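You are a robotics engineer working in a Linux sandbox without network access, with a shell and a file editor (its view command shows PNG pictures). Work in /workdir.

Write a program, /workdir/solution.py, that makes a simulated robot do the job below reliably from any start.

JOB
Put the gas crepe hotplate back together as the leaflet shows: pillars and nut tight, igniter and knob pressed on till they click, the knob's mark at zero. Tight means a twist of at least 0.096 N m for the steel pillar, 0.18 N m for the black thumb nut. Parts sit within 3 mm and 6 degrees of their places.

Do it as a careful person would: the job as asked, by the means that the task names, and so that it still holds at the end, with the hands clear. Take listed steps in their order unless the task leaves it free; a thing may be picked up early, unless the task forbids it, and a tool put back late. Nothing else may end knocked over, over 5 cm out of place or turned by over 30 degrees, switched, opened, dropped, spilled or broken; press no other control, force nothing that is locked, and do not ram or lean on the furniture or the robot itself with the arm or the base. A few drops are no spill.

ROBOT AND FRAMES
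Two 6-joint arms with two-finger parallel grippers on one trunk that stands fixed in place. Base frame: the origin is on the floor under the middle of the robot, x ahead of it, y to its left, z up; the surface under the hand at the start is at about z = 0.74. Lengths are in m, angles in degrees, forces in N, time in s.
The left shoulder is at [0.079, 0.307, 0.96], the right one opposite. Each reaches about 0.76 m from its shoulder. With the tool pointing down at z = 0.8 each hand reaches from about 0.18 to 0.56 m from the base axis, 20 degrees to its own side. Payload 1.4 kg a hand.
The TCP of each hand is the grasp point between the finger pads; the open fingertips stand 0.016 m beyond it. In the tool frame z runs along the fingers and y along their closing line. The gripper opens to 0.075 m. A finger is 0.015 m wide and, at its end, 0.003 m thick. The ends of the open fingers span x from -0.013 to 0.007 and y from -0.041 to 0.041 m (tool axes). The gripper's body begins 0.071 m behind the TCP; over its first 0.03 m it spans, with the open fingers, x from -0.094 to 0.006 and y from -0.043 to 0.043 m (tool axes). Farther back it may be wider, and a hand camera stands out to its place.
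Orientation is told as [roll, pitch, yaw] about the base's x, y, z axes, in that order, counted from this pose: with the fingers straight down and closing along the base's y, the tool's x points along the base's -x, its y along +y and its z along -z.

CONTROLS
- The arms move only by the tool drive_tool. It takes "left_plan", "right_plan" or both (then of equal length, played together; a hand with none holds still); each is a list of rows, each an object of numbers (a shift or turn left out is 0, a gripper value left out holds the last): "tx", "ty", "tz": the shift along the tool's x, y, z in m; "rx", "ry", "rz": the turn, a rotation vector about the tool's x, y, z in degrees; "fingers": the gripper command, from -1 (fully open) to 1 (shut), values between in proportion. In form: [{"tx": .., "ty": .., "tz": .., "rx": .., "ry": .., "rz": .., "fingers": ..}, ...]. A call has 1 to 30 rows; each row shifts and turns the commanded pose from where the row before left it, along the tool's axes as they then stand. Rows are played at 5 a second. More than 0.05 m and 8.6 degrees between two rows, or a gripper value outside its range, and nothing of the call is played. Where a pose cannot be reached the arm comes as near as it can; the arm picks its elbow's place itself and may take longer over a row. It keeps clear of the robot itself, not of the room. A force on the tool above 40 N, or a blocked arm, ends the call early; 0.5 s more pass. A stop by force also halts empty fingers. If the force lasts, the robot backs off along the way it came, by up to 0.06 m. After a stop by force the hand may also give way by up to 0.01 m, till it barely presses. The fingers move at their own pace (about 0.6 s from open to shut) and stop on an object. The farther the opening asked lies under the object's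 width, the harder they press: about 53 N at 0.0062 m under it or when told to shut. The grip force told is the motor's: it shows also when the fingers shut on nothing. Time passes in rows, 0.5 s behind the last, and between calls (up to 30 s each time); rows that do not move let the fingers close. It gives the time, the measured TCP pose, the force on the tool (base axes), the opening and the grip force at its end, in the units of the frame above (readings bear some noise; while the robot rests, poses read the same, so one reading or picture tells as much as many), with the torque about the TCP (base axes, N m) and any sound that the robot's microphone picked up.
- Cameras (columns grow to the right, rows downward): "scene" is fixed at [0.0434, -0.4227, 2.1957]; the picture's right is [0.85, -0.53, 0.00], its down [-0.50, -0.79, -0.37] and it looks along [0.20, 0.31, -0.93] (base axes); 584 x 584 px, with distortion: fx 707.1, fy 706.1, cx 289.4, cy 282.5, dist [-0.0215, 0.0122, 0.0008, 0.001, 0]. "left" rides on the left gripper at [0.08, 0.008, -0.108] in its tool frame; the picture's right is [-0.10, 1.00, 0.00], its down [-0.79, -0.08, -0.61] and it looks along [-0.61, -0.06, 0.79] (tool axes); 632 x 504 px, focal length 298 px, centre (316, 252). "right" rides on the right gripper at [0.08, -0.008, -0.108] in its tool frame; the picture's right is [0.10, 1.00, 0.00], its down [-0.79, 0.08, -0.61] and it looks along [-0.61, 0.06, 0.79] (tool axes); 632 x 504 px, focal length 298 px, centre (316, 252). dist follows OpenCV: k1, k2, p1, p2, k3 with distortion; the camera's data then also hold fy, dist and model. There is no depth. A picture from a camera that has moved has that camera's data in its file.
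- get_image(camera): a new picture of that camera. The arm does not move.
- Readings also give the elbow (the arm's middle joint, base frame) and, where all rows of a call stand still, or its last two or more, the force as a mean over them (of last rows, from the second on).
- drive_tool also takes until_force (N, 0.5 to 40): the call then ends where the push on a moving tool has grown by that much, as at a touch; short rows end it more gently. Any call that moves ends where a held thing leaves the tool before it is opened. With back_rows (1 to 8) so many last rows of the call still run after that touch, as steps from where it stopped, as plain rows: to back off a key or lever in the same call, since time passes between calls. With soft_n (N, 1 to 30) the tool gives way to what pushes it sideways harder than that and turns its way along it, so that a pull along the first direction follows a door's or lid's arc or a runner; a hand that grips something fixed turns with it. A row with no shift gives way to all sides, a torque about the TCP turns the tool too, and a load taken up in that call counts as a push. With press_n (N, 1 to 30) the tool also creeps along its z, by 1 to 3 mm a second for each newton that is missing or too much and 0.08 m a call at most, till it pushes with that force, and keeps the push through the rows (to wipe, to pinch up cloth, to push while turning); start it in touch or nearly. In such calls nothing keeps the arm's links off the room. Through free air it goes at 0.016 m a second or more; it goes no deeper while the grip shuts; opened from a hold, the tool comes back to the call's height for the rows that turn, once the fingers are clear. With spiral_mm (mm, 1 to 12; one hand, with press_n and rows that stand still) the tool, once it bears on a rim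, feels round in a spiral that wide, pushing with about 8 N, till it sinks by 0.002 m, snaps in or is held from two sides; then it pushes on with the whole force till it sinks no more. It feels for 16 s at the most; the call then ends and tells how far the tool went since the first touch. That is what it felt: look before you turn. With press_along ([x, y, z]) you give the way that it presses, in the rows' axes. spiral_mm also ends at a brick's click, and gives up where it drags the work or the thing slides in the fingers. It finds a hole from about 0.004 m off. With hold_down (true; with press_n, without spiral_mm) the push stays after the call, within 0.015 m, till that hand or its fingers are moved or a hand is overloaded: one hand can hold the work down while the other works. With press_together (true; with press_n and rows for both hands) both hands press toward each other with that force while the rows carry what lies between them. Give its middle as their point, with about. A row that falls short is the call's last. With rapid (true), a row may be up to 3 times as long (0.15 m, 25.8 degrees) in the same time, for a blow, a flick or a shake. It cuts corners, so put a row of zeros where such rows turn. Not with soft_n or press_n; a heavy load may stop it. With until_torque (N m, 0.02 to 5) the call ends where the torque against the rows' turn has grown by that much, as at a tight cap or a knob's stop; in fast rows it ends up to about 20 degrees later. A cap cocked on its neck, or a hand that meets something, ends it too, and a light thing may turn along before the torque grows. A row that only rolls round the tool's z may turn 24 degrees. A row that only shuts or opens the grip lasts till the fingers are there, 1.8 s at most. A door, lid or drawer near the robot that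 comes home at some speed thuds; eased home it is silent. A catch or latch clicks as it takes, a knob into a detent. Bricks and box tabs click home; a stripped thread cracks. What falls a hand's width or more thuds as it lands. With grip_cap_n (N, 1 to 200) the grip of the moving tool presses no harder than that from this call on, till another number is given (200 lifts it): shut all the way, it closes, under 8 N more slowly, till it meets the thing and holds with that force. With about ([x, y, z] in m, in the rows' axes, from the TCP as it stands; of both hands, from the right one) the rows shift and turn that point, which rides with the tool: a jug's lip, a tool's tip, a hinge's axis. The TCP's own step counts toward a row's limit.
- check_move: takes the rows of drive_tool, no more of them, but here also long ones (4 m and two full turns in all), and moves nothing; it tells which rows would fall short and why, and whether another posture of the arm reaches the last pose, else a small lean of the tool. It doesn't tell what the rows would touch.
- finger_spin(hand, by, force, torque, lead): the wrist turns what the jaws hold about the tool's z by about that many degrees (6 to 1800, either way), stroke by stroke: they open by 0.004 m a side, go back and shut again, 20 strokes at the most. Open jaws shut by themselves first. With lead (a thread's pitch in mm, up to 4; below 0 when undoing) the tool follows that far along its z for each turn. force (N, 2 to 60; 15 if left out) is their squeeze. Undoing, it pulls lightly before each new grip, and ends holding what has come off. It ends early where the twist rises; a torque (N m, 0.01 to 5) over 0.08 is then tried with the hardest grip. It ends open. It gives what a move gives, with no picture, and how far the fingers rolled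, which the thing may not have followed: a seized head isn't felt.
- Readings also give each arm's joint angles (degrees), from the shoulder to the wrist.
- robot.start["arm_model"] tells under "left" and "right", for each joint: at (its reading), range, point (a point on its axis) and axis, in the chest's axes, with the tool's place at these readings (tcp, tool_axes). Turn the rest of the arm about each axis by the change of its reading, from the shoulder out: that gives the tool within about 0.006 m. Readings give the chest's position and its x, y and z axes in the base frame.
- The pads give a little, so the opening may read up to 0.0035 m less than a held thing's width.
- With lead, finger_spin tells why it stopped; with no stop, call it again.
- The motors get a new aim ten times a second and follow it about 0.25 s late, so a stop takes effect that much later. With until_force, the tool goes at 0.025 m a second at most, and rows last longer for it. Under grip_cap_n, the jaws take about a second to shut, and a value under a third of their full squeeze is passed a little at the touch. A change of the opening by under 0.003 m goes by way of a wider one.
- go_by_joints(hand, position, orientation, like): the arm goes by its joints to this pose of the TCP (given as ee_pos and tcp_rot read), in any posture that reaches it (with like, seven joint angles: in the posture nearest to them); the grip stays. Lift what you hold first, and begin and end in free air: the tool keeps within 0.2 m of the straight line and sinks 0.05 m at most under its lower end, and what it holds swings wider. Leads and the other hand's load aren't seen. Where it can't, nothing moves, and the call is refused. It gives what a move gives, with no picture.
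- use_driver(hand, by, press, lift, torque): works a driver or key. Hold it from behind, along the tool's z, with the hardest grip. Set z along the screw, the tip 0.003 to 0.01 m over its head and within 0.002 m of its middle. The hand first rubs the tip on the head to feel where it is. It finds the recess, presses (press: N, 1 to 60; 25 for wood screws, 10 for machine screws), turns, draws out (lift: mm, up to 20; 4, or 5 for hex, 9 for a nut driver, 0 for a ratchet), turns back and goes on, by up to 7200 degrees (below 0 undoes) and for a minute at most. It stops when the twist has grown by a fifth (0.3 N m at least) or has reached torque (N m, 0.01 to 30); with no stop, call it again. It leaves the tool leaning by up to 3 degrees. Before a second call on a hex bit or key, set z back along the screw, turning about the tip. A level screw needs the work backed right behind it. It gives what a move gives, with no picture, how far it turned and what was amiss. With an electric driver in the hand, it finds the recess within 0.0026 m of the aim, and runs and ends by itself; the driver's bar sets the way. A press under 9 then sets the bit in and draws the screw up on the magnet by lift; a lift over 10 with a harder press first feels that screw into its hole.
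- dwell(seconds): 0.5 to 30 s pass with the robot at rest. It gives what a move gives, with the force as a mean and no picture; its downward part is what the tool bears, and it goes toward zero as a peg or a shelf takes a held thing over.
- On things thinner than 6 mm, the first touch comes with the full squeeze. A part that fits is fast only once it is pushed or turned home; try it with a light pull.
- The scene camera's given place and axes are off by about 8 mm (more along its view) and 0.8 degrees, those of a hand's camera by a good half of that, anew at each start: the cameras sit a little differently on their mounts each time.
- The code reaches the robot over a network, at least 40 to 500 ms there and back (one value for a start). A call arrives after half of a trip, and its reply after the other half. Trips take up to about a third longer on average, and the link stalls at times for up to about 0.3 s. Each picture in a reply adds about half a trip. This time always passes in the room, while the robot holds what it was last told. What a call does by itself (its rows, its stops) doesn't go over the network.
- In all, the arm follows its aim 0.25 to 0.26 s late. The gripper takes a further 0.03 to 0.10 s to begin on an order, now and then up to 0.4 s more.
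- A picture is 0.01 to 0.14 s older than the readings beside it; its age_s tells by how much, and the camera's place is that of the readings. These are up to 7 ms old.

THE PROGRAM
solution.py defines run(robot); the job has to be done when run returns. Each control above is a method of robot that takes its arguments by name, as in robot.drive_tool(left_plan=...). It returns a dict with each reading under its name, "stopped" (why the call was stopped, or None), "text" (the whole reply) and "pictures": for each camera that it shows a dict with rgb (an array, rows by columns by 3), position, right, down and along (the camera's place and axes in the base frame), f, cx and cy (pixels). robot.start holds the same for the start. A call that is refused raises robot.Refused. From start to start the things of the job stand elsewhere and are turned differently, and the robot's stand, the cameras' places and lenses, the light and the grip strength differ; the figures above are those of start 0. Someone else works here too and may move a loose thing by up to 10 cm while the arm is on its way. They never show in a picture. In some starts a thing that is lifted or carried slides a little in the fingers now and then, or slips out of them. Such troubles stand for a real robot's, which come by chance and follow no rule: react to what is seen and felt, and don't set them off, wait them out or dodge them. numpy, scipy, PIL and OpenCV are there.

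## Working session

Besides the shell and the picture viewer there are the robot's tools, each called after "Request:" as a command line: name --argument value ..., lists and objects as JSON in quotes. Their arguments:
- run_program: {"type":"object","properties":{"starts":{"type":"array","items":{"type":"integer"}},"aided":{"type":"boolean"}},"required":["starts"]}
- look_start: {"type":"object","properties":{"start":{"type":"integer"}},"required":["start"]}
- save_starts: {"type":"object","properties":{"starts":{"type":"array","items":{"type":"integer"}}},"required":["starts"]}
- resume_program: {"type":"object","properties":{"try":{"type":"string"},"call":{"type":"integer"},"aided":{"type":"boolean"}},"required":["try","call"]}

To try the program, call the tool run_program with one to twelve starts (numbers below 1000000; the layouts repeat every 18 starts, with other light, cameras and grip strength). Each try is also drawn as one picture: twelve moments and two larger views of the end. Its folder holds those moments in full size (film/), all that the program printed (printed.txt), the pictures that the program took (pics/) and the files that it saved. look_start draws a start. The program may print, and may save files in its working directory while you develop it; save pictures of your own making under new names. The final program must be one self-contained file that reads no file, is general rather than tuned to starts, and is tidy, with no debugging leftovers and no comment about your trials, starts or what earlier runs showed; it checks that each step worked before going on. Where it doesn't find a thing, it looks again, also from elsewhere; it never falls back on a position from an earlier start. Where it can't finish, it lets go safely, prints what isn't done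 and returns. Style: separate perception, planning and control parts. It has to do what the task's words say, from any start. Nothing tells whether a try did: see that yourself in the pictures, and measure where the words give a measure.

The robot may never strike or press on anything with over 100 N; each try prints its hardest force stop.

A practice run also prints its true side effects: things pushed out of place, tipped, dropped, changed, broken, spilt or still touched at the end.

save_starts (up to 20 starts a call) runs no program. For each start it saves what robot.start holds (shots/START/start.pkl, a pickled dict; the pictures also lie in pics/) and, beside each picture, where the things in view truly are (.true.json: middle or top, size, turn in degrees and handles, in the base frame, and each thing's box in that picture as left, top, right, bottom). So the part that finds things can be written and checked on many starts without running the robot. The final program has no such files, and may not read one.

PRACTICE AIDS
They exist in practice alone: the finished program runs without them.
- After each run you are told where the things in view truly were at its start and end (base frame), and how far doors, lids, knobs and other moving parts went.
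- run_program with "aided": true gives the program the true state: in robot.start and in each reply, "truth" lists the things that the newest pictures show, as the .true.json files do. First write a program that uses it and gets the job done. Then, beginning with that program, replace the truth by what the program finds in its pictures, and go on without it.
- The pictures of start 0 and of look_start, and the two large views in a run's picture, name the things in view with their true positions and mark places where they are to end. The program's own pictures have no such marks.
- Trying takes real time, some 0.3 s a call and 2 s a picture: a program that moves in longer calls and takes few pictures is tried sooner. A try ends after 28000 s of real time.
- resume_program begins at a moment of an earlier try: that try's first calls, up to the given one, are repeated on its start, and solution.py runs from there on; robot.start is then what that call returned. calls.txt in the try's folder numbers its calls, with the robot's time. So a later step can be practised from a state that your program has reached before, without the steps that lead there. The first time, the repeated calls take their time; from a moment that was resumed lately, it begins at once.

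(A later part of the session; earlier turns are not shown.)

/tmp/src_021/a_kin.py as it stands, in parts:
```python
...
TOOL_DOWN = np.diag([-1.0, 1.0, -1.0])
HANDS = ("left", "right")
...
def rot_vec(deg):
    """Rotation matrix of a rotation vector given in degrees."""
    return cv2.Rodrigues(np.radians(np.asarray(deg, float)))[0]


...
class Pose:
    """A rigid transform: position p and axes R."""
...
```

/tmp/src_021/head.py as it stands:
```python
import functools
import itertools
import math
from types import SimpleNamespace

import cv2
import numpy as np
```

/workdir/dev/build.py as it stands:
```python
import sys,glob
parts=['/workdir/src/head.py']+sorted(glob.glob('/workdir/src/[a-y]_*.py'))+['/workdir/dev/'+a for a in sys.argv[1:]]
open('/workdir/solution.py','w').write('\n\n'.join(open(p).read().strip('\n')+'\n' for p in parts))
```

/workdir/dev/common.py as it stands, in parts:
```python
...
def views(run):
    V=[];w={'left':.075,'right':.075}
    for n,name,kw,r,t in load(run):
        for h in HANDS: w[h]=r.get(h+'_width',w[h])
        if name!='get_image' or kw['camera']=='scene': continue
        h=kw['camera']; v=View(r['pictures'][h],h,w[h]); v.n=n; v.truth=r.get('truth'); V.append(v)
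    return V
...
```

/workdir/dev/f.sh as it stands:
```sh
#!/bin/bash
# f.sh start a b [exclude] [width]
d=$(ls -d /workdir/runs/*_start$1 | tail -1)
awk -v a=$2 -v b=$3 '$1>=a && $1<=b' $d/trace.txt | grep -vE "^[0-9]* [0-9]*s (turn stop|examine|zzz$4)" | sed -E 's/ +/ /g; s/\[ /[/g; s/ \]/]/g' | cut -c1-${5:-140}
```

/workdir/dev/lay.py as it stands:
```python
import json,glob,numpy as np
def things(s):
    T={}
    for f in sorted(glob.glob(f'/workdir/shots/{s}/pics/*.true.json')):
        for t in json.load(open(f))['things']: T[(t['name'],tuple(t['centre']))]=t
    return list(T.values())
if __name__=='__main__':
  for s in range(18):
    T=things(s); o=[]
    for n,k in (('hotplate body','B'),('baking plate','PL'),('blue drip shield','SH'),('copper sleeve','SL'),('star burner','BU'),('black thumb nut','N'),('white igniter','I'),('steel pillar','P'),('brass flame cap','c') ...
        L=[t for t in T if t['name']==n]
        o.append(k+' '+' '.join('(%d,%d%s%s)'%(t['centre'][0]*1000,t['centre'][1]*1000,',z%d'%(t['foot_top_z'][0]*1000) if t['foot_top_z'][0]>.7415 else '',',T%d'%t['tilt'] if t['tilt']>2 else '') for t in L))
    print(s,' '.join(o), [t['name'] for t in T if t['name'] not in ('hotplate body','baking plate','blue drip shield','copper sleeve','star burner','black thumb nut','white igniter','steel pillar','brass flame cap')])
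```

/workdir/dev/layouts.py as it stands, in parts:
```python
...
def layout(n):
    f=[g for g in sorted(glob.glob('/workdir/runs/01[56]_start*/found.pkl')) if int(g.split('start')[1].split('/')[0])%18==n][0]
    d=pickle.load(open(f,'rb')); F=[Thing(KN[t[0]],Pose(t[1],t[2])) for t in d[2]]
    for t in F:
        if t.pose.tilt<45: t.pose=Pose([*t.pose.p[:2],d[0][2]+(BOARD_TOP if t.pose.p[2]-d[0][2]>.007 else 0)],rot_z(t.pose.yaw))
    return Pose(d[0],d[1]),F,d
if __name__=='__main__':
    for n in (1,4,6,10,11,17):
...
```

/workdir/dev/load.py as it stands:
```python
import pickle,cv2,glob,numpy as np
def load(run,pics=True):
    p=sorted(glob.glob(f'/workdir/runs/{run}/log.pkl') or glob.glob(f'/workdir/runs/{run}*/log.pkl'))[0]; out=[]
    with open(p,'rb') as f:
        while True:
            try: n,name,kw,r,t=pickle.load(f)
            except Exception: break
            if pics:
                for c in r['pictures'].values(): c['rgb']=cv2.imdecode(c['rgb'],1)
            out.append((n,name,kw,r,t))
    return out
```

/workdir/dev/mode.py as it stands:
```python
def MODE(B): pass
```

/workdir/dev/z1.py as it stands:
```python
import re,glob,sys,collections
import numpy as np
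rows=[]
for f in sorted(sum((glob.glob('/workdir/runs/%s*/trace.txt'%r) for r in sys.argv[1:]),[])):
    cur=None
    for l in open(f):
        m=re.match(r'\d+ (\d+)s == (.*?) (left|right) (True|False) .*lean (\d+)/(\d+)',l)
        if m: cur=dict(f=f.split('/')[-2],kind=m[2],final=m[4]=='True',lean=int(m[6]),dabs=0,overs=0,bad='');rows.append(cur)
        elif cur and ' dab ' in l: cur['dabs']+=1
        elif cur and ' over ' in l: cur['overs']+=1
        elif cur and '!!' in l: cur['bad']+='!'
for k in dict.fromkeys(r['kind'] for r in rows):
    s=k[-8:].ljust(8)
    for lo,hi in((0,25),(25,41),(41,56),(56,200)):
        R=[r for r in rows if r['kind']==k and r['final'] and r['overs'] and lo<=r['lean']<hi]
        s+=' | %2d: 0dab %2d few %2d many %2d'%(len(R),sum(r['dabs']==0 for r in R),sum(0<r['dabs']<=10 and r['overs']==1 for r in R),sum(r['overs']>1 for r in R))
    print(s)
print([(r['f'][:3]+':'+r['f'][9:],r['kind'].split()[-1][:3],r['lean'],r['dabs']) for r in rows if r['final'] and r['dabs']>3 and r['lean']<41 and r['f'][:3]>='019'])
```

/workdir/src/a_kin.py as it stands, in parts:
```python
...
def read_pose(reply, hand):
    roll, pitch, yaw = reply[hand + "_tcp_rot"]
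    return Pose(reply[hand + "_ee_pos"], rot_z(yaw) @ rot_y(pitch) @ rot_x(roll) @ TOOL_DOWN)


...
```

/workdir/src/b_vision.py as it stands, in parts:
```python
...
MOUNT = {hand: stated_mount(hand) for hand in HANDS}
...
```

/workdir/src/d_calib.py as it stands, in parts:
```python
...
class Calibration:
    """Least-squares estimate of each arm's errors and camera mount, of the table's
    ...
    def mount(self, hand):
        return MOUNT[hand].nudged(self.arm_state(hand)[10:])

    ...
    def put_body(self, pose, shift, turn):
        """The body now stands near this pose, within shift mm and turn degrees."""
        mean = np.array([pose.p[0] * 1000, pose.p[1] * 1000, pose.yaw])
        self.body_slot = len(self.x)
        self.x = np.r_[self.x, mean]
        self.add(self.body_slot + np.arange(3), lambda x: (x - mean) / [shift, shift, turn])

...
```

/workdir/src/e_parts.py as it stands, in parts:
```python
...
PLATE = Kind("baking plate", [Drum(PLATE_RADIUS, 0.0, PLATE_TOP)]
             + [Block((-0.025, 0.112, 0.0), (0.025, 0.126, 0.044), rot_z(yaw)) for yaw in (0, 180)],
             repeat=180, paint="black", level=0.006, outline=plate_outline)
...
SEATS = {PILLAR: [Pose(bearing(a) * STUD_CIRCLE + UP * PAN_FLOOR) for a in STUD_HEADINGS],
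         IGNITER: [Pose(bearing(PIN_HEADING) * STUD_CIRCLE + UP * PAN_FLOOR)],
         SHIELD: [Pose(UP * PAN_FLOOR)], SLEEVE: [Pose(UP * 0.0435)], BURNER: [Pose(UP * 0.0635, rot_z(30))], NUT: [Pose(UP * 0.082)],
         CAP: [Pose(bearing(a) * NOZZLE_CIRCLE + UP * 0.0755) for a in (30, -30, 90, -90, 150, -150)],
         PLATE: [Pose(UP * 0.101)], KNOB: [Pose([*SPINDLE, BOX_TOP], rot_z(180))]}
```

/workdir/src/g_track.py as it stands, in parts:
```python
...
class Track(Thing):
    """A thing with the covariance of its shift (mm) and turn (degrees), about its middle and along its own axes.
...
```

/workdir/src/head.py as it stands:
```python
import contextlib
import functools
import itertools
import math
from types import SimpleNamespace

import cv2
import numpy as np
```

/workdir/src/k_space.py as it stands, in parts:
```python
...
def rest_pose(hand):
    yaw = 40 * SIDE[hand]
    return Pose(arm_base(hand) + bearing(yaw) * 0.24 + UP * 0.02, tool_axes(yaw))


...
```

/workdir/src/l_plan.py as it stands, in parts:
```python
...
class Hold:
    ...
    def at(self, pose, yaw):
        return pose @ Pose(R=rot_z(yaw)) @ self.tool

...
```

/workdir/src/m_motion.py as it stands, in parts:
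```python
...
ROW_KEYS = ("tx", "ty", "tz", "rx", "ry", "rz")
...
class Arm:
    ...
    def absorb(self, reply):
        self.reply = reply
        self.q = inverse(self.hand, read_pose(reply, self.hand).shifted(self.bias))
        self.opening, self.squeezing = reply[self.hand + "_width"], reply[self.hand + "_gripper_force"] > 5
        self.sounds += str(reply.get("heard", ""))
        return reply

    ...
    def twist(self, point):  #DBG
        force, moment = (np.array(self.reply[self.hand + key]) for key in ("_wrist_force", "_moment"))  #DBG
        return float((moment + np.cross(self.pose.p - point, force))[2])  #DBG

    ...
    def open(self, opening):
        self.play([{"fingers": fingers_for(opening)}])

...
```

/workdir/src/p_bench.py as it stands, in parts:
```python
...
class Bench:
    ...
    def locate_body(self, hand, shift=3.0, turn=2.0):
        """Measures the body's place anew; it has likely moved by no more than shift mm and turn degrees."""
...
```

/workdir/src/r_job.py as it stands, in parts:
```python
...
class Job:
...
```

```bash
cd /workdir; dev/f.sh 178 275 312 '' 150; echo; dev/f.sh 169 305 330 '' 150; python3 dev/z1.py 022 2>&1 | tail -20
```

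```text
277 882s check True 0.81/45 [-0.1 0. 0.8 0.1 0.1 0.] tru [-0.6 -0.3 0.8] T0 Y68 z40 #35
277 882s == copper sleeve right False drag cost 9.6 lean 57/57 [792.8 -288.2 740.6] [737.8 -289.1 740.6] 
279 893s watch 0.94/48 [2.1 -0.9 0.4 0. -0. 0.] tru [1.3 -0.5 0.4] T0 Y-105 z0 #36
282 901s watch 0.94/46 [-0.2 -0.1 0.5 -0. -0. 0.] tru [1.1 -0.7 1.] T0 Y-105 z0 #37
286 917s down [1.7 0.1 5.1 -0. -0.4 0.1] q [-0.7 82.8 40.3 -0.4 97.2 95.3] 
286 917s !! the fingers do not get round a copper sleeve 
295 938s body 3 3 [558.4 177. 740.5] 1.9038665654506985 
295 938s == copper sleeve right False drag cost 9.6 lean 57/57 [794.8 -289.2 741.5] [739.8 -290. 741.5] 
297 948s watch 0.86/46 [-0. 1.9 -0.7 -0. -0. 0.] tru [1.9 0.4 0.3] T0 Y-105 z0 #38
300 956s watch 0.88/48 [0.3 -0.4 -0.5 -0. -0. -0.] tru [2.1 0. -0.1] T0 Y-105 z0 #39
302 964s down [0.3 -0.9 1.8 -0.1 -0.2 -0.] q [-0.2 83.1 40.2 0.9 72.6 -101.1] 
303 967s drag from [-1. 0.8 -0.9 -0.1 0.9 0.1] [8.3, -0.8, 1.0] 
304 967s pic #40
305 975s drag to [-54.5 -0.7 -3.3 0. 0.3 -0.] [-55. -0.8 0.] [2.5, 0.5, 2.4] 
306 975s pic #41
307 980s == copper sleeve right False cost 7.4 lean 50/50 [740.5 -288.3 740.4] [360. 60. 740.5] 
309 991s watch 0.94/44 [6.9 1.4 -0. -0. 0. 0.] tru [2.5 0.8 -0.2] T0 Y-104 z0 #42
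312 1000s watch 0.94/46 [0.2 -0.6 -0.1 -0. -0.1 -0.] tru [2.7 0.2 -0.3] T0 Y-104 z0 #43

308 1117s check True 0.90/77 [0.2 -0.2 0.5 -0.1 0.1 -0.] tru [0.7 -0.1 0.5] T0 Y-71 z40 #51
308 1117s == copper sleeve right True cost 1.1 lean 10/10 [450.8 -361.5 740.7] 
311 1132s watch 0.76/46 [-0.7 -0.8 -0.2 -0. -0.1 0.] tru [-2.5 -1.8 -0.2] T0 Y-39 z0 #52
313 1137s watch 0.81/46 [0. 0.1 -0.1 0. -0. 0.] tru [-2.5 -1.7 -0.3] T0 Y-39 z0 #53
314 1143s down [-0.7 0. -1.6 -0.2 -0.1 0.] q [-7.8 58.2 71. 60.5 90.2 -8.7] 
315 1143s centre 0.74/46 [0. 0.1 0.2 -0. -0. 0.] #54
316 1148s grip 23.5 30.9 
317 1148s in hand 0.84|0.84/17 [-0.1 -0.4 -0.1 -0.2 -0.3 -0.] #55
318 1153s !! the right arm stopped: stopped in row 4 (right hand): the held thing left the tool; the commanded pose is now the measured one 
327 1174s search copper sleeve 3 [450.5 -362.2 740.7] 0.0 tru [-2. -1.8 0.] T0 Y-35 z0 
327 1174s == copper sleeve right True cost 1.1 lean 10/10 [450.5 -362.2 740.7] 
329 1181s watch 0.92/46 [-0.4 0.1 -0.3 0. 0. 0.] tru [-2.5 -1.7 -0.3] T0 Y-35 z0 #56
l pillar |  9: 0dab  9 few  0 many  0 |  2: 0dab  2 few  0 many  0 |  1: 0dab  1 few  0 many  0 |  0: 0dab  0 few  0 many  0
 igniter |  4: 0dab  4 few  0 many  0 |  0: 0dab  0 few  0 many  0 |  0: 0dab  0 few  0 many  0 |  0: 0dab  0 few  0 many  0
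p shield |  2: 0dab  2 few  0 many  0 |  1: 0dab  1 few  0 many  0 |  1: 0dab  1 few  0 many  0 |  0: 0dab  0 few  0 many  0
r sleeve |  3: 0dab  3 few  0 many  0 |  1: 0dab  1 few  0 many  0 |  0: 0dab  0 few  0 many  0 |  0: 0dab  0 few  0 many  0
r burner |  2: 0dab  2 few  0 many  0 |  1: 0dab  1 few  0 many  0 |  1: 0dab  1 few  0 many  0 |  0: 0dab  0 few  0 many  0
humb nut |  1: 0dab  1 few  0 many  0 |  3: 0dab  2 few  1 many  0 |  0: 0dab  0 few  0 many  0 |  0: 0dab  0 few  0 many  0
lame cap | 18: 0dab 18 few  0 many  0 |  6: 0dab  6 few  0 many  0 |  0: 0dab  0 few  0 many  0 |  0: 0dab  0 few  0 many  0
ng plate |  3: 0dab  3 few  0 many  0 |  1: 0dab  1 few  0 many  0 |  0: 0dab  0 few  0 many  0 |  0: 0dab  0 few  0 many  0
gas knob |  3: 0dab  2 few  1 many  0 |  1: 0dab  1 few  0 many  0 |  0: 0dab  0 few  0 many  0 |  0: 0dab  0 few  0 many  0
[]
```

```bash
cd /workdir/dev; cat > z14.py <<'E'
import sys,glob,pickle,numpy as np
def entries(run):
    with open(run+'/log.pkl','rb') as f:
        while True:
            try: yield pickle.load(f)
            except Exception: return
for run in sys.argv[1:]:
    o=[];ts=0;t0=None;nxt=0;pic=0;drv=0;last=None
    for n,name,kw,r,t in entries('/workdir/runs/'+run):
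        t0=t0 or t; ts=r.get('time_s',ts)
        if last:
            if name=='get_image': pic+=t-last
            else: drv+=t-last
        last=t
        if ts>=nxt: o.append('%d:%d'%(ts,t-t0)); nxt+=300
    print(run,*o,'pic %d drv %d'%(pic,drv))
E
python3 z14.py 022_start178 022_start171 021_start144 021_start140; ls -d ../runs/0{0,1}* | awk -F/ '{print $3}' | cut -c1-3 | uniq -c | tr '\n' ' '
```

```text
022_start178 0:0 303:1321 600:1815 901:2308 1204:2767 1500:3273 1803:3861 2107:4385 2403:4923 pic 631 drv 4560
022_start171 0:0 301:1319 601:1825 903:2316 1200:2794 1502:3373 1801:3914 pic 458 drv 3871
021_start144 0:0 300:600 602:978 900:1405 1200:1904 1501:2383 pic 265 drv 2429
021_start140 0:0 302:512 600:862 900:1238 1204:1788 1500:2318 1802:2881 2101:3440 2401:3819 pic 407 drv 3828
      1 002       1 003       1 004       2 005       1 006       1 007       4 008       1 009       1 010       1 011       1 012       1 013      12 015       6 016       3 017       8 018      12 019 
```

```bash
cd /workdir/dev; cat layouts.py | head -20; cat > fake.py <<'E'
from layouts import *
import common,pickle
def rpy(R):
    M=R@TOOL_DOWN.T; return [math.degrees(math.atan2(M[2,1],M[2,2])),-math.degrees(math.asin(M[2,0])),math.degrees(math.atan2(M[1,0],M[0,0]))]
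class Fake:
    class Refused(Exception): pass
    def __init__(s):
        s.P={h:rest_pose(h) for h in HANDS}; s.w={h:.075 for h in HANDS}; s.t=0; s.n=0; s.held=.005
        s.start=s.reply(); s.start['pictures']={h:s.pic(h) for h in HANDS}
    def pic(s,h):
        c=s.P[h]@MOUNT[h]; return dict(rgb=np.random.randint(90,110,(504,632,3)).astype(np.uint8),position=c.p,right=c.R[:,0],down=c.R[:,1],along=c.R[:,2],f=298,cx=316,cy=252)
    def reply(s):
        r={'stopped':None}
        for h in HANDS: r.update({h+'_ee_pos':s.P[h].p,h+'_tcp_rot':rpy(s.P[h].R),h+'_width':s.w[h],h+'_gripper_force':0,h+'_wrist_force':[0,0,0],h+'_moment':[0,0,0]})
        return r
    def get_image(s,camera): s.n+=1; return {'pictures':{camera:s.pic(camera)}}
    def drive_tool(s,**kw):
        s.n+=1
        for h in HANDS:
            for row in kw.get(h+'_plan',[]):
                v=[row.get(k,0) for k in ROW_KEYS]; s.P[h]=s.P[h]@Pose(v[:3],rot_vec(v[3:])); s.t+=.2
                if 'fingers' in row: s.w[h]=max(s.held,(1-row['fingers'])*.0375)
        s.t+=.5
        return s.reply()
def tru(*a): return ''
common.tru=tru
def quiet(*a,**k): print(R.n,'%.0f'%R.t,*[np.round(x,1) if isinstance(x,np.ndarray) else x for x in a])
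common.dbg=quiet
R=Fake(); common.DBG=SimpleNamespace(failed=[],skip=[],limit=1e9)
def setup(n):
    b,F,d=layout(n); job=Job(R); B=job.bench; B.calibration.put_body(b,1,1); B.things=F; B.border=d[3]; return job,B,b
if __name__=='__main__':
    job,B,b=setup(15)
    for kind,seats in SEATS.items():
        if kind is PLATE: break
        for t,s in zip([t for t in B.things if t.kind is kind],seats): t.pose=b@s; t.seat=s
    def fitted(self,*a,**k):
        t=self.at(self.pose); t.agree,t.count=80,90; return t
    Track.fitted=fitted; Calibration.sight_body=lambda *a,**k:True
    job.mount(PLATE,SEATS[PLATE][0]); print(B.busy,B.guards,R.P['right'].p)
    B.locate_body('left')
E
python3 fake.py 2>&1 | cut -c1-150 | tail -32
```

```text
from common import *
import pickle,glob
from lay import things as shot_things
KN={k.name:k for k in set(INVENTORY)}
def layout(n):
    f=[g for g in sorted(glob.glob('/workdir/runs/01[56]_start*/found.pkl')) if int(g.split('start')[1].split('/')[0])%18==n][0]
    d=pickle.load(open(f,'rb')); F=[Thing(KN[t[0]],Pose(t[1],t[2])) for t in d[2]]
    for t in F:
        if t.pose.tilt<45: t.pose=Pose([*t.pose.p[:2],d[0][2]+(BOARD_TOP if t.pose.p[2]-d[0][2]>.007 else 0)],rot_z(t.pose.yaw))
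    return Pose(d[0],d[1]),F,d
if __name__=='__main__':
    for n in (1,4,6,10,11,17):
        b,F,d=layout(n); T=shot_things(n); tb=[t for t in T if t['name']=='hotplate body'][0]
        Rt=rot_z(tb['yaw']+90); G=b@Pose(np.r_[tb['centre'][:2],.74]+Rt@[.0185,0,0],Rt).inv()
        print(n,' '.join('%s %.2f[%.0f]'%(f.kind.name.split()[-1][:3],t[3],1000*min([length(G.apply(u['centre'])-f.middle) for u in T if u['name']==f.kind.name],default=-.001)) for f,t in zip(F,d[2])))
Traceback (most recent call last):
  File "/workdir/dev/fake.py", line 33, in <module>
    job,B,b=setup(15)
            ~~~~~^^^^
  File "/workdir/dev/fake.py", line 31, in setup
    b,F,d=layout(n); job=Job(R); B=job.bench; B.calibration.put_body(b,1,1); B.things=F; B.border=d[3]; return job,B,b
                                                                                                  ~^^^
IndexError: tuple index out of range
```

```bash
cd /workdir/dev; sed -i 's/B.border=d\[3\];/B.border=np.float32(b.apply([[-.25,-.6,0],[.4,-.6,0],[.4,.6,0],[-.25,.6,0]])[:,None,:2]);/' fake.py; python3 fake.py 2>&1 | cut -c1-150 | tail -32
```

```text
0 0 == baking plate left True  cost 1.6 lean 27/27 [573.5 341.5 740.8] 
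3 5 watch 0.86/90 [0. 0. 0. 0. 0. 0.] 
5 7 watch 0.86/90 [0. 0. 0. 0. 0. 0.] 
6 11 down [-0. -0. -0. -0.  0. -0.] q [-21.   68.8  46.9  44.3  71.3 -18.6]
7 11 centre 0.86/90 [0. 0. 0. 0. 0. 0.]
8 11 grip 5.0 0
9 11 in hand 0.86|0.86/90 [0. 0. 0. 0. 0. 0.] 
12 17 lifted [ 11.5 -13.4  32.4  -4.8  -3.8   0.2] [0, 0, 0]
14 23 in hand 0.86|0.86/90 [0. 0. 0. 0. 0. 0.] 
14 23 sight True drift [ 0.  0.  0. -0.  0. -0.] part [ 19.4 -24.   91.8  -7.4  -6.4  -0.4] 
17 27 lookout True 0.86/90 [0. 0. 0. 0. 0. 0.] off [ 19.4 -24.   91.8  -7.4  -6.4] 
20 36 lookout True 0.86/90 [0. 0. 0. 0. 0. 0.] off [-0.3  0.4 13.8 -0.1 -0. ] 
23 41 lookout True 0.86/90 [0. 0. 0. 0. 0. 0.] off [-0.1  0.1  5.9 -0.   0. ] 
25 44 lookout True 0.86/90 [0. 0. 0. 0. 0. 0.] off [-0.2  0.5  2.  -0.   0. ] 
28 50 lookout True 0.86/90 [0. 0. 0. 0. 0. 0.] off [-28.3  31.9 -52.2   7.4   6.4] 
28 50 laid [-28.3  31.9 -52.2   7.4   6.4   0.5]
30 55 lookout True 0.86/90 [0. 0. 0. 0. 0. 0.] off [ 0.2 -0.6  6.   0.   0. ] 
32 58 lookout True 0.86/90 [0. 0. 0. 0. 0. 0.] off [-0.2  0.4  2.   0.   0. ] 
35 63 lookout True 0.86/90 [0. 0. 0. 0. 0. 0.] off [-28.3  31.9 -52.2   7.4   6.4] 
35 63 laid [-28.3  31.9 -52.2   7.4   6.4   0.5]
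37 69 lookout True 0.86/90 [0. 0. 0. 0. 0. 0.] off [ 0.2 -0.6  6.   0.   0. ] 
39 71 lookout True 0.86/90 [0. 0. 0. 0. 0. 0.] off [-0.2  0.4  2.   0.   0. ] 
42 77 lookout True 0.86/90 [0. 0. 0. 0. 0. 0.] off [-28.3  31.9 -52.2   7.4   6.4] 
42 77 laid [-28.3  31.9 -52.2   7.4   6.4   0.5]
44 82 lookout True 0.86/90 [0. 0. 0. 0. 0. 0.] off [ 0.2 -0.6  6.   0.   0. ] 
46 85 lookout True 0.86/90 [0. 0. 0. 0. 0. 0.] off [-0.2  0.4  2.   0.   0. ] 
49 91 lookout True 0.86/90 [0. 0. 0. 0. 0. 0.] off [-28.3  31.9 -52.2   7.4   6.4] 
49 91 laid [-28.3  31.9 -52.2   7.4   6.4   0.5]
55 105 check True 0.86/90 [0. 0. 0. 0. 0. 0.] 
left [] [ 0.2424 -0.4545  0.9817]
61 116 body 3 3 [563.5  17.5 740. ] 2.6690332389792966
```

```bash
cd /workdir/dev; python3 build.py rec.py exE.py mode.py; python3 names.py | grep undefined; df -h /workdir | tail -1
```

```text
/dev/vda        252G  7.7G   74G  10% /
```

Request:
run_program --starts '[181,182,183,184,185,186,188,192,193,195,196,197]' --aided true

```text
start 181: the program ran to its end; ended at 1644 s after 638 calls; force stops 0; side effects: none; picture: runs/023_start181/film.png
truly, at the start (base frame, m): hotplate body middle [0.425, 0.175, 0.787], turned -90.0 degrees; blue drip shield middle [0.49, -0.07, 0.749], turned -94.0 degrees; copper sleeve middle [0.684, -0.225, 0.75], turned -142.0 degrees; star burner middle [0.386, -0.28, 0.751], turned -160.0 degrees; brass flame cap middle [0.228, 0.061, 0.748], turned 123.0 degrees; brass flame cap middle [0.357, 0.021, 0.748], turned -142.0 degrees; brass flame cap middle [0.335, -0.163, 0.748], turned 95.0 degrees; brass flame cap middle [0.207, 0.005, 0.748], turned -65.0 degrees; brass flame cap middle [0.336, -0.08, 0.748], turned -179.0 degrees; brass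 flame cap middle [0.295, -0.027, 0.748], turned 7.0 degrees; baking plate middle [0.487, 0.461, 0.762], turned -90.0 degrees; steel pillar middle [0.289, 0.638, 0.774], turned 165.0 degrees; steel pillar middle [0.217, 0.522, 0.774], turned 101.0 degrees; steel pillar middle [0.257, 0.505, 0.786], turned -70.0 degrees; white igniter middle [0.337, 0.483, 0.769], turned 72.0 degrees; black thumb nut middle [0.699, 0.031, 0.748], turned 82.0 degrees
truly, at the end (base frame, m): hotplate body middle [0.425, 0.175, 0.787], turned -90.0 degrees; blue drip shield middle [0.445, 0.175, 0.789], turned 48.0 degrees; copper sleeve middle [0.445, 0.175, 0.794], turned -111.0 degrees; star burner middle [0.445, 0.174, 0.814], turned 150.0 degrees; brass flame cap middle [0.394, 0.204, 0.824], turned -105.0 degrees; brass flame cap middle [0.444, 0.234, 0.824], turned 69.0 degrees; baking plate middle [0.446, 0.176, 0.863], turned -90.0 degrees; steel pillar middle [0.396, 0.091, 0.814], turned 170.0 degrees; steel pillar middle [0.396, 0.259, 0.814], turned 105.0 degrees; steel pillar middle [0.542, 0.175, 0.814], turned 4.0 degrees; white igniter middle [0.348, 0.175, 0.81], turned 72.0 degrees; gas knob middle [0.295, 0.175, 0.791], turned -91.0 degrees; peg board middle [0.276, 0.508, 0.75], turned -93.0 degrees; caramel pot middle [0.29, -0.665, 0.749], turned -90.0 degrees; rolled jam pancake middle [0.39, -0.65, 0.752], turned -95.0 degrees; rolled ham galette middle [0.49, -0.65, 0.752], turned -82.0 degrees
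done 1643.9 []

start 182: the program ran to its end; ended at 2701 s after 1143 calls; force stops 0; side effects: none; picture: runs/023_start182/film.png
truly, at the start (base frame, m): hotplate body middle [0.642, 0.011, 0.787], turned -89.0 degrees; blue drip shield middle [0.706, -0.22, 0.749], turned -78.0 degrees; copper sleeve middle [0.49, -0.307, 0.75], turned -92.0 degrees; star burner middle [0.547, -0.491, 0.751], turned 41.0 degrees; brass flame cap middle [0.496, -0.186, 0.748], turned 69.0 degrees; brass flame cap middle [0.576, -0.229, 0.748], turned 73.0 degrees; brass flame cap middle [0.429, -0.293, 0.748], turned 174.0 degrees; brass flame cap middle [0.438, -0.039, 0.748], turned 155.0 degrees; brass flame cap middle [0.498, -0.245, 0.748], turned 137.0 degrees; brass flame cap middle [0.556, -0.281, 0.748], turned -26.0 degrees; baking plate middle [0.658, 0.275, 0.762], turned -90.0 degrees; steel pillar middle [0.596, 0.432, 0.774], turned -141.0 degrees; steel pillar middle [0.493, 0.357, 0.774], turned -35.0 degrees; steel pillar middle [0.481, 0.289, 0.786], turned 167.0 degrees; white igniter middle [0.486, 0.245, 0.781], turned 82.0 degrees; black thumb nut middle [0.713, -0.386, 0.748], turned 109.0 degrees
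truly, at the end (base frame, m): hotplate body middle [0.612, 0.027, 0.787], turned -87.0 degrees; blue drip shield middle [0.632, 0.029, 0.789], turned -48.0 degrees; copper sleeve middle [0.632, 0.028, 0.794], turned -54.0 degrees; star burner middle [0.632, 0.028, 0.814], turned 47.0 degrees; brass flame cap middle [0.682, 0.05, 0.797], turned 25.0 degrees; brass flame cap middle [0.576, -0.229, 0.748], turned 73.0 degrees; brass flame cap middle [0.429, -0.293, 0.748], turned 174.0 degrees; brass flame cap middle [0.472, 0.486, 0.748], turned 150.0 degrees; brass flame cap middle [0.498, -0.245, 0.748], turned 137.0 degrees; brass flame cap middle [0.556, -0.281, 0.748], turned -26.0 degrees; baking plate middle [0.658, 0.275, 0.762], turned -90.0 degrees; steel pillar middle [0.587, -0.058, 0.814], turned -92.0 degrees; steel pillar middle [0.579, 0.11, 0.817], turned -142.0 degrees; steel pillar middle [0.729, 0.033, 0.814], turned 158.0 degrees; white igniter middle [0.535, 0.024, 0.81], turned 84.0 degrees; black thumb nut middle [0.632, 0.028, 0.83], turned 122.0 degrees
FAIL 2700.3 Setback('dev stop')

start 183: the program ran to its end; ended at 2424 s after 1029 calls; force stops 0; side effects: none; picture: runs/023_start183/film.png
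truly, at the start (base frame, m): hotplate body middle [0.525, 0.025, 0.787], turned -90.0 degrees; blue drip shield middle [0.602, -0.2, 0.749], turned 12.0 degrees; copper sleeve middle [0.751, -0.057, 0.75], turned 139.0 degrees; star burner middle [0.407, -0.415, 0.751], turned -24.0 degrees; brass flame cap middle [0.373, -0.128, 0.748], turned -80.0 degrees; brass flame cap middle [0.428, -0.174, 0.748], turned -16.0 degrees; brass flame cap middle [0.331, -0.079, 0.748], turned 110.0 degrees; brass flame cap middle [0.326, 0.013, 0.748], turned -114.0 degrees; brass flame cap middle [0.37, -0.272, 0.748], turned 145.0 degrees; brass flame cap middle [0.533, -0.368, 0.748], turned -129.0 degrees; baking plate middle [0.58, 0.352, 0.762], turned -95.0 degrees; steel pillar middle [0.361, 0.482, 0.774], turned 173.0 degrees; steel pillar middle [0.416, 0.388, 0.774], turned -92.0 degrees; steel pillar middle [0.31, 0.365, 0.774], turned -78.0 degrees; white igniter middle [0.314, 0.269, 0.748], turned -86.0 degrees; black thumb nut middle [0.74, -0.237, 0.748], turned 23.0 degrees
truly, at the end (base frame, m): hotplate body middle [0.525, 0.025, 0.787], turned -90.0 degrees; blue drip shield middle [0.545, 0.026, 0.789], turned 33.0 degrees; copper sleeve middle [0.731, -0.062, 0.752], turned 98.0 degrees; star burner middle [0.544, 0.025, 0.813], turned -30.0 degrees; brass flame cap middle [0.544, -0.034, 0.822], turned -50.0 degrees; brass flame cap middle [0.493, -0.004, 0.821], turned 83.0 degrees; baking plate middle [0.543, 0.026, 0.863], turned -91.0 degrees; steel pillar middle [0.496, -0.059, 0.814], turned 99.0 degrees; steel pillar middle [0.642, 0.025, 0.814], turned -107.0 degrees; white igniter middle [0.448, 0.025, 0.81], turned 136.0 degrees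; gas knob middle [0.395, 0.025, 0.791], turned -89.0 degrees
done 2424.4 ['copper sleeve']

start 184: the program ran to its end; ended at 2050 s after 861 calls; force stops 0; side effects: none; picture: runs/023_start184/film.png
truly, at the start (base frame, m): hotplate body middle [0.475, -0.025, 0.787], turned -90.0 degrees; blue drip shield middle [0.545, -0.26, 0.749], turned -90.0 degrees; copper sleeve middle [0.642, -0.504, 0.75], turned -8.0 degrees; star burner middle [0.393, -0.474, 0.751], turned -118.0 degrees; brass flame cap middle [0.394, -0.348, 0.748], turned -107.0 degrees; brass flame cap middle [0.263, 0.042, 0.748], turned 84.0 degrees; brass flame cap middle [0.375, -0.197, 0.748], turned 2.0 degrees; brass flame cap middle [0.755, -0.173, 0.748], turned -24.0 degrees; brass flame cap middle [0.684, -0.074, 0.748], turned 76.0 degrees; brass flame cap middle [0.331, -0.272, 0.748], turned 27.0 degrees; baking plate middle [0.514, 0.295, 0.762], turned -81.0 degrees; steel pillar middle [0.32, 0.436, 0.774], turned -28.0 degrees; steel pillar middle [0.319, 0.337, 0.786], turned -8.0 degrees; steel pillar middle [0.274, 0.304, 0.774], turned -73.0 degrees; white igniter middle [0.321, 0.175, 0.769], turned 75.0 degrees; black thumb nut middle [0.607, -0.405, 0.748], turned -17.0 degrees
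truly, at the end (base frame, m): hotplate body middle [0.475, -0.025, 0.787], turned -90.0 degrees; blue drip shield middle [0.495, -0.024, 0.789], turned -70.0 degrees; star burner middle [0.495, -0.025, 0.814], turned 30.0 degrees; baking plate middle [0.493, -0.026, 0.863], turned -92.0 degrees; steel pillar middle [0.446, 0.059, 0.814], turned -9.0 degrees; white igniter middle [0.398, -0.025, 0.81], turned 75.0 degrees; gas knob middle [0.345, -0.025, 0.791], turned -91.0 degrees; peg board middle [0.327, 0.304, 0.75], turned -93.0 degrees
done 2050.2 []

start 185: the program ran to its end; ended at 3472 s after 1435 calls; force stops 0; side effects: gg knob is still touched; picture: runs/023_start185/film.png
truly, at the start (base frame, m): hotplate body middle [0.385, 0.135, 0.787], turned -91.0 degrees; blue drip shield middle [0.472, -0.145, 0.749], turned -91.0 degrees; copper sleeve middle [0.258, -0.132, 0.75], turned -68.0 degrees; star burner middle [0.3, -0.245, 0.751], turned -78.0 degrees; brass flame cap middle [0.175, 0.287, 0.748], turned 87.0 degrees; brass flame cap middle [0.317, -0.053, 0.748], turned -103.0 degrees; brass flame cap middle [0.231, -0.071, 0.748], turned 90.0 degrees; brass flame cap middle [0.587, -0.026, 0.748], turned 171.0 degrees; brass flame cap middle [0.189, -0.244, 0.748], turned -23.0 degrees; brass flame cap middle [0.627, -0.281, 0.748], turned -103.0 degrees; baking plate middle [0.415, 0.465, 0.762], turned -92.0 degrees; steel pillar middle [0.163, 0.553, 0.774], turned 150.0 degrees; steel pillar middle [0.181, 0.476, 0.774], turned 82.0 degrees; steel pillar middle [0.264, 0.452, 0.774], turned -4.0 degrees; white igniter middle [0.19, 0.339, 0.769], turned -179.0 degrees; black thumb nut middle [0.451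, -0.293, 0.748], turned -99.0 degrees
truly, at the end (base frame, m): hotplate body middle [0.385, 0.135, 0.787], turned -91.0 degrees; blue drip shield middle [0.405, 0.135, 0.789], turned 58.0 degrees; copper sleeve middle [0.404, 0.135, 0.794], turned 23.0 degrees; star burner middle [0.404, 0.134, 0.814], turned -151.0 degrees; brass flame cap middle [0.354, 0.165, 0.824], turned 146.0 degrees; brass flame cap middle [0.352, 0.106, 0.824], turned -24.0 degrees; baking plate middle [0.403, 0.133, 0.863], turned -91.0 degrees; steel pillar middle [0.358, 0.219, 0.814], turned -76.0 degrees; steel pillar middle [0.502, 0.133, 0.814], turned 37.0 degrees; white igniter middle [0.308, 0.136, 0.81], turned 161.0 degrees; gas knob middle [0.258, 0.136, 0.812], turned -155.0 degrees; peg board middle [0.222, 0.46, 0.75], turned -90.0 degrees
FAIL 3471.4 Setback('dev stop')

start 186: the program ran to its end; ended at 2808 s after 1100 calls; force stops 0; side effects: none; picture: runs/023_start186/film.png
truly, at the start (base frame, m): hotplate body middle [0.443, 0.188, 0.787], turned -92.0 degrees; blue drip shield middle [0.482, -0.044, 0.749], turned -84.0 degrees; star burner middle [0.286, -0.23, 0.751], turned 35.0 degrees; brass flame cap middle [0.218, 0.135, 0.748], turned 1.0 degrees; brass flame cap middle [0.228, 0.027, 0.748], turned -139.0 degrees; brass flame cap middle [0.309, -0.072, 0.748], turned 134.0 degrees; brass flame cap middle [0.639, 0.028, 0.748], turned -88.0 degrees; brass flame cap middle [0.433, -0.276, 0.748], turned 95.0 degrees; brass flame cap middle [0.427, -0.22, 0.748], turned -71.0 degrees; baking plate middle [0.474, 0.492, 0.762], turned -82.0 degrees; steel pillar middle [0.225, 0.583, 0.774], turned 99.0 degrees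; steel pillar middle [0.286, 0.555, 0.786], turned -172.0 degrees; steel pillar middle [0.211, 0.502, 0.774], turned -167.0 degrees; white igniter middle [0.291, 0.468, 0.781], turned -13.0 degrees; black thumb nut middle [0.693, -0.038, 0.748], turned 38.0 degrees; gas knob middle [0.282, 0.351, 0.751], turned 151.0 degrees
truly, at the end (base frame, m): hotplate body middle [0.443, 0.188, 0.787], turned -92.0 degrees; blue drip shield middle [0.463, 0.188, 0.789], turned -16.0 degrees; star burner middle [0.463, 0.188, 0.814], turned 147.0 degrees; brass flame cap middle [0.297, 0.683, 0.748], turned 94.0 degrees; baking plate middle [0.461, 0.188, 0.863], turned -93.0 degrees; steel pillar middle [0.418, 0.273, 0.814], turned -169.0 degrees; gas knob middle [0.313, 0.194, 0.791], turned -93.0 degrees; peg board middle [0.286, 0.503, 0.75], turned -85.0 degrees; caramel pot middle [0.29, -0.665, 0.749], turned -90.0 degrees; rolled jam pancake middle [0.39, -0.65, 0.752], turned -95.0 degrees; rolled ham galette middle [0.49, -0.65, 0.752], turned -82.0 degrees; brown takeaway box inner wall middle [0.41, -0.798, 0.741], turned to -0.0 degrees (shut 90.0, open 0.0)
truly, parts that move: brown takeaway box inner wall turns from 90 (shut) to 0 (open) degrees: -0 at the start, -0 to -0 on the way, -0 at the end
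done 2807.5 ['brass flame cap']

start 188: the program ran to its end; ended at 2120 s after 895 calls; force stops 0; side effects: none; picture: runs/023_start188/film.png
truly, at the start (base frame, m): hotplate body middle [0.57, 0.017, 0.787], turned -90.0 degrees; blue drip shield middle [0.755, -0.221, 0.749], turned 93.0 degrees; copper sleeve middle [0.605, -0.274, 0.75], turned 89.0 degrees; star burner middle [0.489, -0.384, 0.751], turned 66.0 degrees; brass flame cap middle [0.392, -0.148, 0.748], turned 163.0 degrees; brass flame cap middle [0.44, -0.259, 0.748], turned 47.0 degrees; brass flame cap middle [0.615, -0.192, 0.748], turned 168.0 degrees; brass flame cap middle [0.677, -0.432, 0.748], turned 78.0 degrees; brass flame cap middle [0.511, -0.245, 0.748], turned 27.0 degrees; brass flame cap middle [0.412, -0.203, 0.748], turned -8.0 degrees; baking plate middle [0.609, 0.314, 0.762], turned -93.0 degrees; steel pillar middle [0.416, 0.481, 0.749], turned 167.0 degrees; steel pillar middle [0.407, 0.371, 0.786], turned -95.0 degrees; steel pillar middle [0.465, 0.324, 0.755], turned -69.0 degrees; white igniter middle [0.405, 0.254, 0.781], turned -133.0 degrees; black thumb nut middle [0.465, -0.15, 0.748], turned -157.0 degrees
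truly, at the end (base frame, m): hotplate body middle [0.57, 0.018, 0.787], turned -90.0 degrees; blue drip shield middle [0.591, 0.018, 0.789], turned 94.0 degrees; copper sleeve middle [0.591, 0.018, 0.794], turned 118.0 degrees; star burner middle [0.59, 0.018, 0.814], turned 90.0 degrees; brass flame cap middle [0.591, 0.076, 0.824], turned -23.0 degrees; baking plate middle [0.589, 0.019, 0.863], turned -90.0 degrees; steel pillar middle [0.542, -0.066, 0.814], turned 122.0 degrees; steel pillar middle [0.687, 0.019, 0.814], turned -151.0 degrees; steel pillar middle [0.541, 0.102, 0.814], turned 41.0 degrees; white igniter middle [0.493, 0.018, 0.81], turned -131.0 degrees; gas knob middle [0.44, 0.018, 0.791], turned -90.0 degrees; peg board middle [0.399, 0.347, 0.75], turned -94.0 degrees
done 2120.3 []

start 192: the program ran to its end; ended at 1768 s after 782 calls; force stops 0; side effects: none; picture: runs/023_start192/film.png
truly, at the start (base frame, m): hotplate body middle [0.441, 0.178, 0.787], turned -91.0 degrees; blue drip shield middle [0.642, -0.205, 0.749], turned -63.0 degrees; copper sleeve middle [0.437, 0.003, 0.75], turned 117.0 degrees; star burner middle [0.303, -0.18, 0.751], turned 0.0 degrees; brass flame cap middle [0.342, -0.01, 0.748], turned -99.0 degrees; brass flame cap middle [0.242, -0.072, 0.748], turned -24.0 degrees; brass flame cap middle [0.294, 0.018, 0.748], turned -96.0 degrees; brass flame cap middle [0.309, -0.077, 0.748], turned 151.0 degrees; brass flame cap middle [0.714, 0.065, 0.748], turned 117.0 degrees; baking plate middle [0.436, 0.492, 0.762], turned -90.0 degrees; steel pillar middle [0.329, 0.646, 0.774], turned 112.0 degrees; steel pillar middle [0.211, 0.561, 0.774], turned 106.0 degrees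; steel pillar middle [0.269, 0.492, 0.786], turned -88.0 degrees; white igniter middle [0.283, 0.429, 0.781], turned 115.0 degrees; black thumb nut middle [0.48, -0.273, 0.748], turned 174.0 degrees; gas knob middle [0.276, 0.37, 0.751], turned -102.0 degrees
truly, at the end (base frame, m): hotplate body middle [0.442, 0.178, 0.787], turned -91.0 degrees; blue drip shield middle [0.462, 0.179, 0.789], turned -58.0 degrees; star burner middle [0.462, 0.178, 0.814], turned 89.0 degrees; brass flame cap middle [0.513, 0.207, 0.824], turned -31.0 degrees; brass flame cap middle [0.513, 0.148, 0.824], turned -154.0 degrees; brass flame cap middle [0.242, -0.072, 0.748], turned -24.0 degrees; brass flame cap middle [0.463, 0.238, 0.824], turned -41.0 degrees; brass flame cap middle [0.309, -0.077, 0.748], turned 151.0 degrees; brass flame cap middle [0.72, 0.06, 0.748], turned 118.0 degrees; baking plate middle [0.436, 0.492, 0.762], turned -90.0 degrees; steel pillar middle [0.412, 0.094, 0.814], turned 100.0 degrees; steel pillar middle [0.414, 0.262, 0.814], turned 108.0 degrees; steel pillar middle [0.559, 0.177, 0.814], turned 14.0 degrees; white igniter middle [0.365, 0.179, 0.81], turned 115.0 degrees; black thumb nut middle [0.462, 0.178, 0.83], turned 158.0 degrees; gas knob middle [0.276, 0.37, 0.751], turned -102.0 degrees
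FAIL 1767.7 Setback('dev stop')

start 193: the program ran to its end; ended at 3156 s after 1266 calls; force stops 2, the hardest at 40 N; side effects: none; picture: runs/023_start193/film.png
truly, at the start (base frame, m): hotplate body middle [0.532, -0.088, 0.787], turned -89.0 degrees; blue drip shield middle [0.61, -0.331, 0.749], turned -86.0 degrees; copper sleeve middle [0.466, -0.254, 0.75], turned 33.0 degrees; star burner middle [0.68, -0.549, 0.751], turned -112.0 degrees; brass flame cap middle [0.327, -0.043, 0.748], turned 86.0 degrees; brass flame cap middle [0.341, -0.309, 0.748], turned -78.0 degrees; brass flame cap middle [0.419, -0.321, 0.748], turned -76.0 degrees; brass flame cap middle [0.417, -0.498, 0.748], turned 127.0 degrees; brass flame cap middle [0.494, -0.351, 0.748], turned -91.0 degrees; brass flame cap middle [0.311, -0.116, 0.748], turned -147.0 degrees; baking plate middle [0.581, 0.198, 0.762], turned -95.0 degrees; steel pillar middle [0.429, 0.381, 0.774], turned -40.0 degrees; steel pillar middle [0.356, 0.247, 0.786], turned -94.0 degrees; steel pillar middle [0.4, 0.205, 0.774], turned -165.0 degrees; white igniter middle [0.41, 0.127, 0.769], turned 167.0 degrees; black thumb nut middle [0.78, -0.16, 0.748], turned -25.0 degrees
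truly, at the end (base frame, m): hotplate body middle [0.532, -0.088, 0.787], turned -89.0 degrees; blue drip shield middle [0.553, -0.087, 0.789], turned -54.0 degrees; copper sleeve middle [0.552, -0.088, 0.794], turned -41.0 degrees; star burner middle [0.552, -0.087, 0.814], turned -31.0 degrees; brass flame cap middle [0.584, -0.044, 0.792], turned 27.0 degrees; brass flame cap middle [0.502, -0.056, 0.824], turned 47.0 degrees; brass flame cap middle [0.603, -0.118, 0.824], turned -172.0 degrees; brass flame cap middle [0.553, -0.028, 0.824], turned 38.0 degrees; brass flame cap middle [0.604, -0.059, 0.824], turned -53.0 degrees; brass flame cap middle [0.55, -0.146, 0.824], turned -25.0 degrees; baking plate middle [0.581, 0.198, 0.762], turned -95.0 degrees; steel pillar middle [0.505, -0.172, 0.814], turned -34.0 degrees; steel pillar middle [0.502, -0.004, 0.814], turned -6.0 degrees; steel pillar middle [0.649, -0.085, 0.814], turned 159.0 degrees; white igniter middle [0.455, -0.089, 0.81], turned 147.0 degrees; black thumb nut middle [0.761, -0.164, 0.748], turned -25.0 degrees
FAIL 3155.2 Setback('dev stop')

start 195: the program ran to its end; ended at 2020 s after 834 calls; force stops 0; side effects: none; picture: runs/023_start195/film.png
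truly, at the start (base frame, m): hotplate body middle [0.536, 0.02, 0.787], turned -87.0 degrees; blue drip shield middle [0.589, -0.219, 0.749], turned -89.0 degrees; copper sleeve middle [0.79, -0.133, 0.75], turned -99.0 degrees; star burner middle [0.514, -0.426, 0.751], turned -138.0 degrees; brass flame cap middle [0.363, -0.154, 0.748], turned 37.0 degrees; brass flame cap middle [0.391, -0.289, 0.748], turned 28.0 degrees; brass flame cap middle [0.415, -0.164, 0.748], turned -53.0 degrees; brass flame cap middle [0.334, -0.042, 0.748], turned -34.0 degrees; brass flame cap middle [0.347, -0.217, 0.748], turned 100.0 degrees; brass flame cap middle [0.349, -0.361, 0.748], turned -115.0 degrees; baking plate middle [0.564, 0.344, 0.762], turned -93.0 degrees; steel pillar middle [0.35, 0.525, 0.774], turned -46.0 degrees; steel pillar middle [0.408, 0.412, 0.786], turned -84.0 degrees; steel pillar middle [0.326, 0.321, 0.774], turned -40.0 degrees; white igniter middle [0.323, 0.286, 0.748], turned -92.0 degrees; black thumb nut middle [0.766, -0.206, 0.748], turned -150.0 degrees
truly, at the end (base frame, m): hotplate body middle [0.536, 0.021, 0.787], turned -87.0 degrees; blue drip shield middle [0.557, 0.023, 0.789], turned -66.0 degrees; baking plate middle [0.554, 0.024, 0.863], turned -87.0 degrees; white igniter middle [0.459, 0.017, 0.81], turned 109.0 degrees; gas knob middle [0.406, 0.014, 0.791], turned -87.0 degrees; peg board middle [0.385, 0.37, 0.75], turned -90.0 degrees
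done 2019.8 []

start 196: the program ran to its end; ended at 2178 s after 945 calls; force stops 0; side effects: none; picture: runs/023_start196/film.png
truly, at the start (base frame, m): hotplate body middle [0.537, 0.175, 0.787], turned -89.0 degrees; blue drip shield middle [0.768, -0.165, 0.749], turned 6.0 degrees; copper sleeve middle [0.792, -0.288, 0.75], turned -105.0 degrees; star burner middle [0.522, -0.324, 0.751], turned -89.0 degrees; brass flame cap middle [0.444, 0.017, 0.748], turned -7.0 degrees; brass flame cap middle [0.362, -0.023, 0.748], turned -43.0 degrees; brass flame cap middle [0.567, -0.124, 0.748], turned 158.0 degrees; brass flame cap middle [0.421, -0.193, 0.748], turned -4.0 degrees; brass flame cap middle [0.55, -0.068, 0.748], turned -15.0 degrees; brass flame cap middle [0.384, -0.115, 0.748], turned 102.0 degrees; baking plate middle [0.579, 0.497, 0.762], turned 82.0 degrees; steel pillar middle [0.414, 0.577, 0.774], turned -25.0 degrees; steel pillar middle [0.362, 0.559, 0.786], turned 30.0 degrees; steel pillar middle [0.415, 0.449, 0.774], turned 168.0 degrees; white igniter middle [0.313, 0.378, 0.769], turned -163.0 degrees; black thumb nut middle [0.68, -0.041, 0.748], turned -58.0 degrees
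truly, at the end (base frame, m): hotplate body middle [0.537, 0.176, 0.787], turned -88.0 degrees; blue drip shield middle [0.558, 0.177, 0.789], turned 69.0 degrees; copper sleeve middle [0.557, 0.177, 0.794], turned -17.0 degrees; star burner middle [0.557, 0.177, 0.814], turned -89.0 degrees; brass flame cap middle [0.607, 0.207, 0.824], turned 15.0 degrees; brass flame cap middle [0.556, 0.236, 0.824], turned -151.0 degrees; brass flame cap middle [0.559, 0.117, 0.824], turned 109.0 degrees; brass flame cap middle [0.507, 0.146, 0.824], turned -52.0 degrees; brass flame cap middle [0.609, 0.148, 0.824], turned 36.0 degrees; brass flame cap middle [0.506, 0.205, 0.824], turned -157.0 degrees; baking plate middle [0.491, -0.193, 0.762], turned 22.0 degrees; steel pillar middle [0.506, 0.259, 0.814], turned -17.0 degrees; steel pillar middle [0.511, 0.092, 0.814], turned 115.0 degrees; steel pillar middle [0.654, 0.18, 0.814], turned 169.0 degrees; white igniter middle [0.46, 0.174, 0.81], turned -162.0 degrees; black thumb nut middle [0.557, 0.177, 0.83], turned 168.0 degrees
done 2178.1 ['baking plate']

start 197: the program ran to its end; ended at 2437 s after 1095 calls; force stops 0; side effects: none; picture: runs/023_start197/film.png
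truly, at the start (base frame, m): hotplate body middle [0.533, -0.083, 0.787], turned -87.0 degrees; blue drip shield middle [0.631, -0.343, 0.749], turned -84.0 degrees; copper sleeve middle [0.726, -0.51, 0.75], turned -148.0 degrees; star burner middle [0.439, -0.519, 0.751], turned -79.0 degrees; brass flame cap middle [0.415, -0.272, 0.748], turned 180.0 degrees; brass flame cap middle [0.347, -0.344, 0.748], turned -41.0 degrees; brass flame cap middle [0.325, -0.135, 0.748], turned -75.0 degrees; brass flame cap middle [0.512, -0.288, 0.748], turned 91.0 degrees; brass flame cap middle [0.456, -0.315, 0.748], turned 97.0 degrees; brass flame cap middle [0.431, -0.38, 0.748], turned -150.0 degrees; baking plate middle [0.573, 0.198, 0.762], turned -93.0 degrees; steel pillar middle [0.353, 0.408, 0.774], turned -161.0 degrees; steel pillar middle [0.367, 0.324, 0.786], turned -89.0 degrees; steel pillar middle [0.353, 0.29, 0.774], turned -2.0 degrees; white igniter middle [0.309, 0.196, 0.769], turned -147.0 degrees; black thumb nut middle [0.609, -0.542, 0.748], turned -137.0 degrees
truly, at the end (base frame, m): hotplate body middle [0.533, -0.083, 0.787], turned -87.0 degrees; blue drip shield middle [0.553, -0.081, 0.789], turned -40.0 degrees; copper sleeve middle [0.552, -0.081, 0.794], turned 94.0 degrees; star burner middle [0.553, -0.082, 0.814], turned -87.0 degrees; brass flame cap middle [0.504, -0.115, 0.824], turned -114.0 degrees; baking plate middle [0.551, -0.081, 0.864], turned -89.0 degrees; steel pillar middle [0.499, -0.001, 0.814], turned 58.0 degrees; steel pillar middle [0.509, -0.168, 0.814], turned -32.0 degrees; white igniter middle [0.456, -0.087, 0.81], turned 166.0 degrees; gas knob middle [0.403, -0.09, 0.791], turned -87.0 degrees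; peg board middle [0.39, 0.277, 0.75], turned -94.0 degrees
done 2437.4 ['steel pillar']
```

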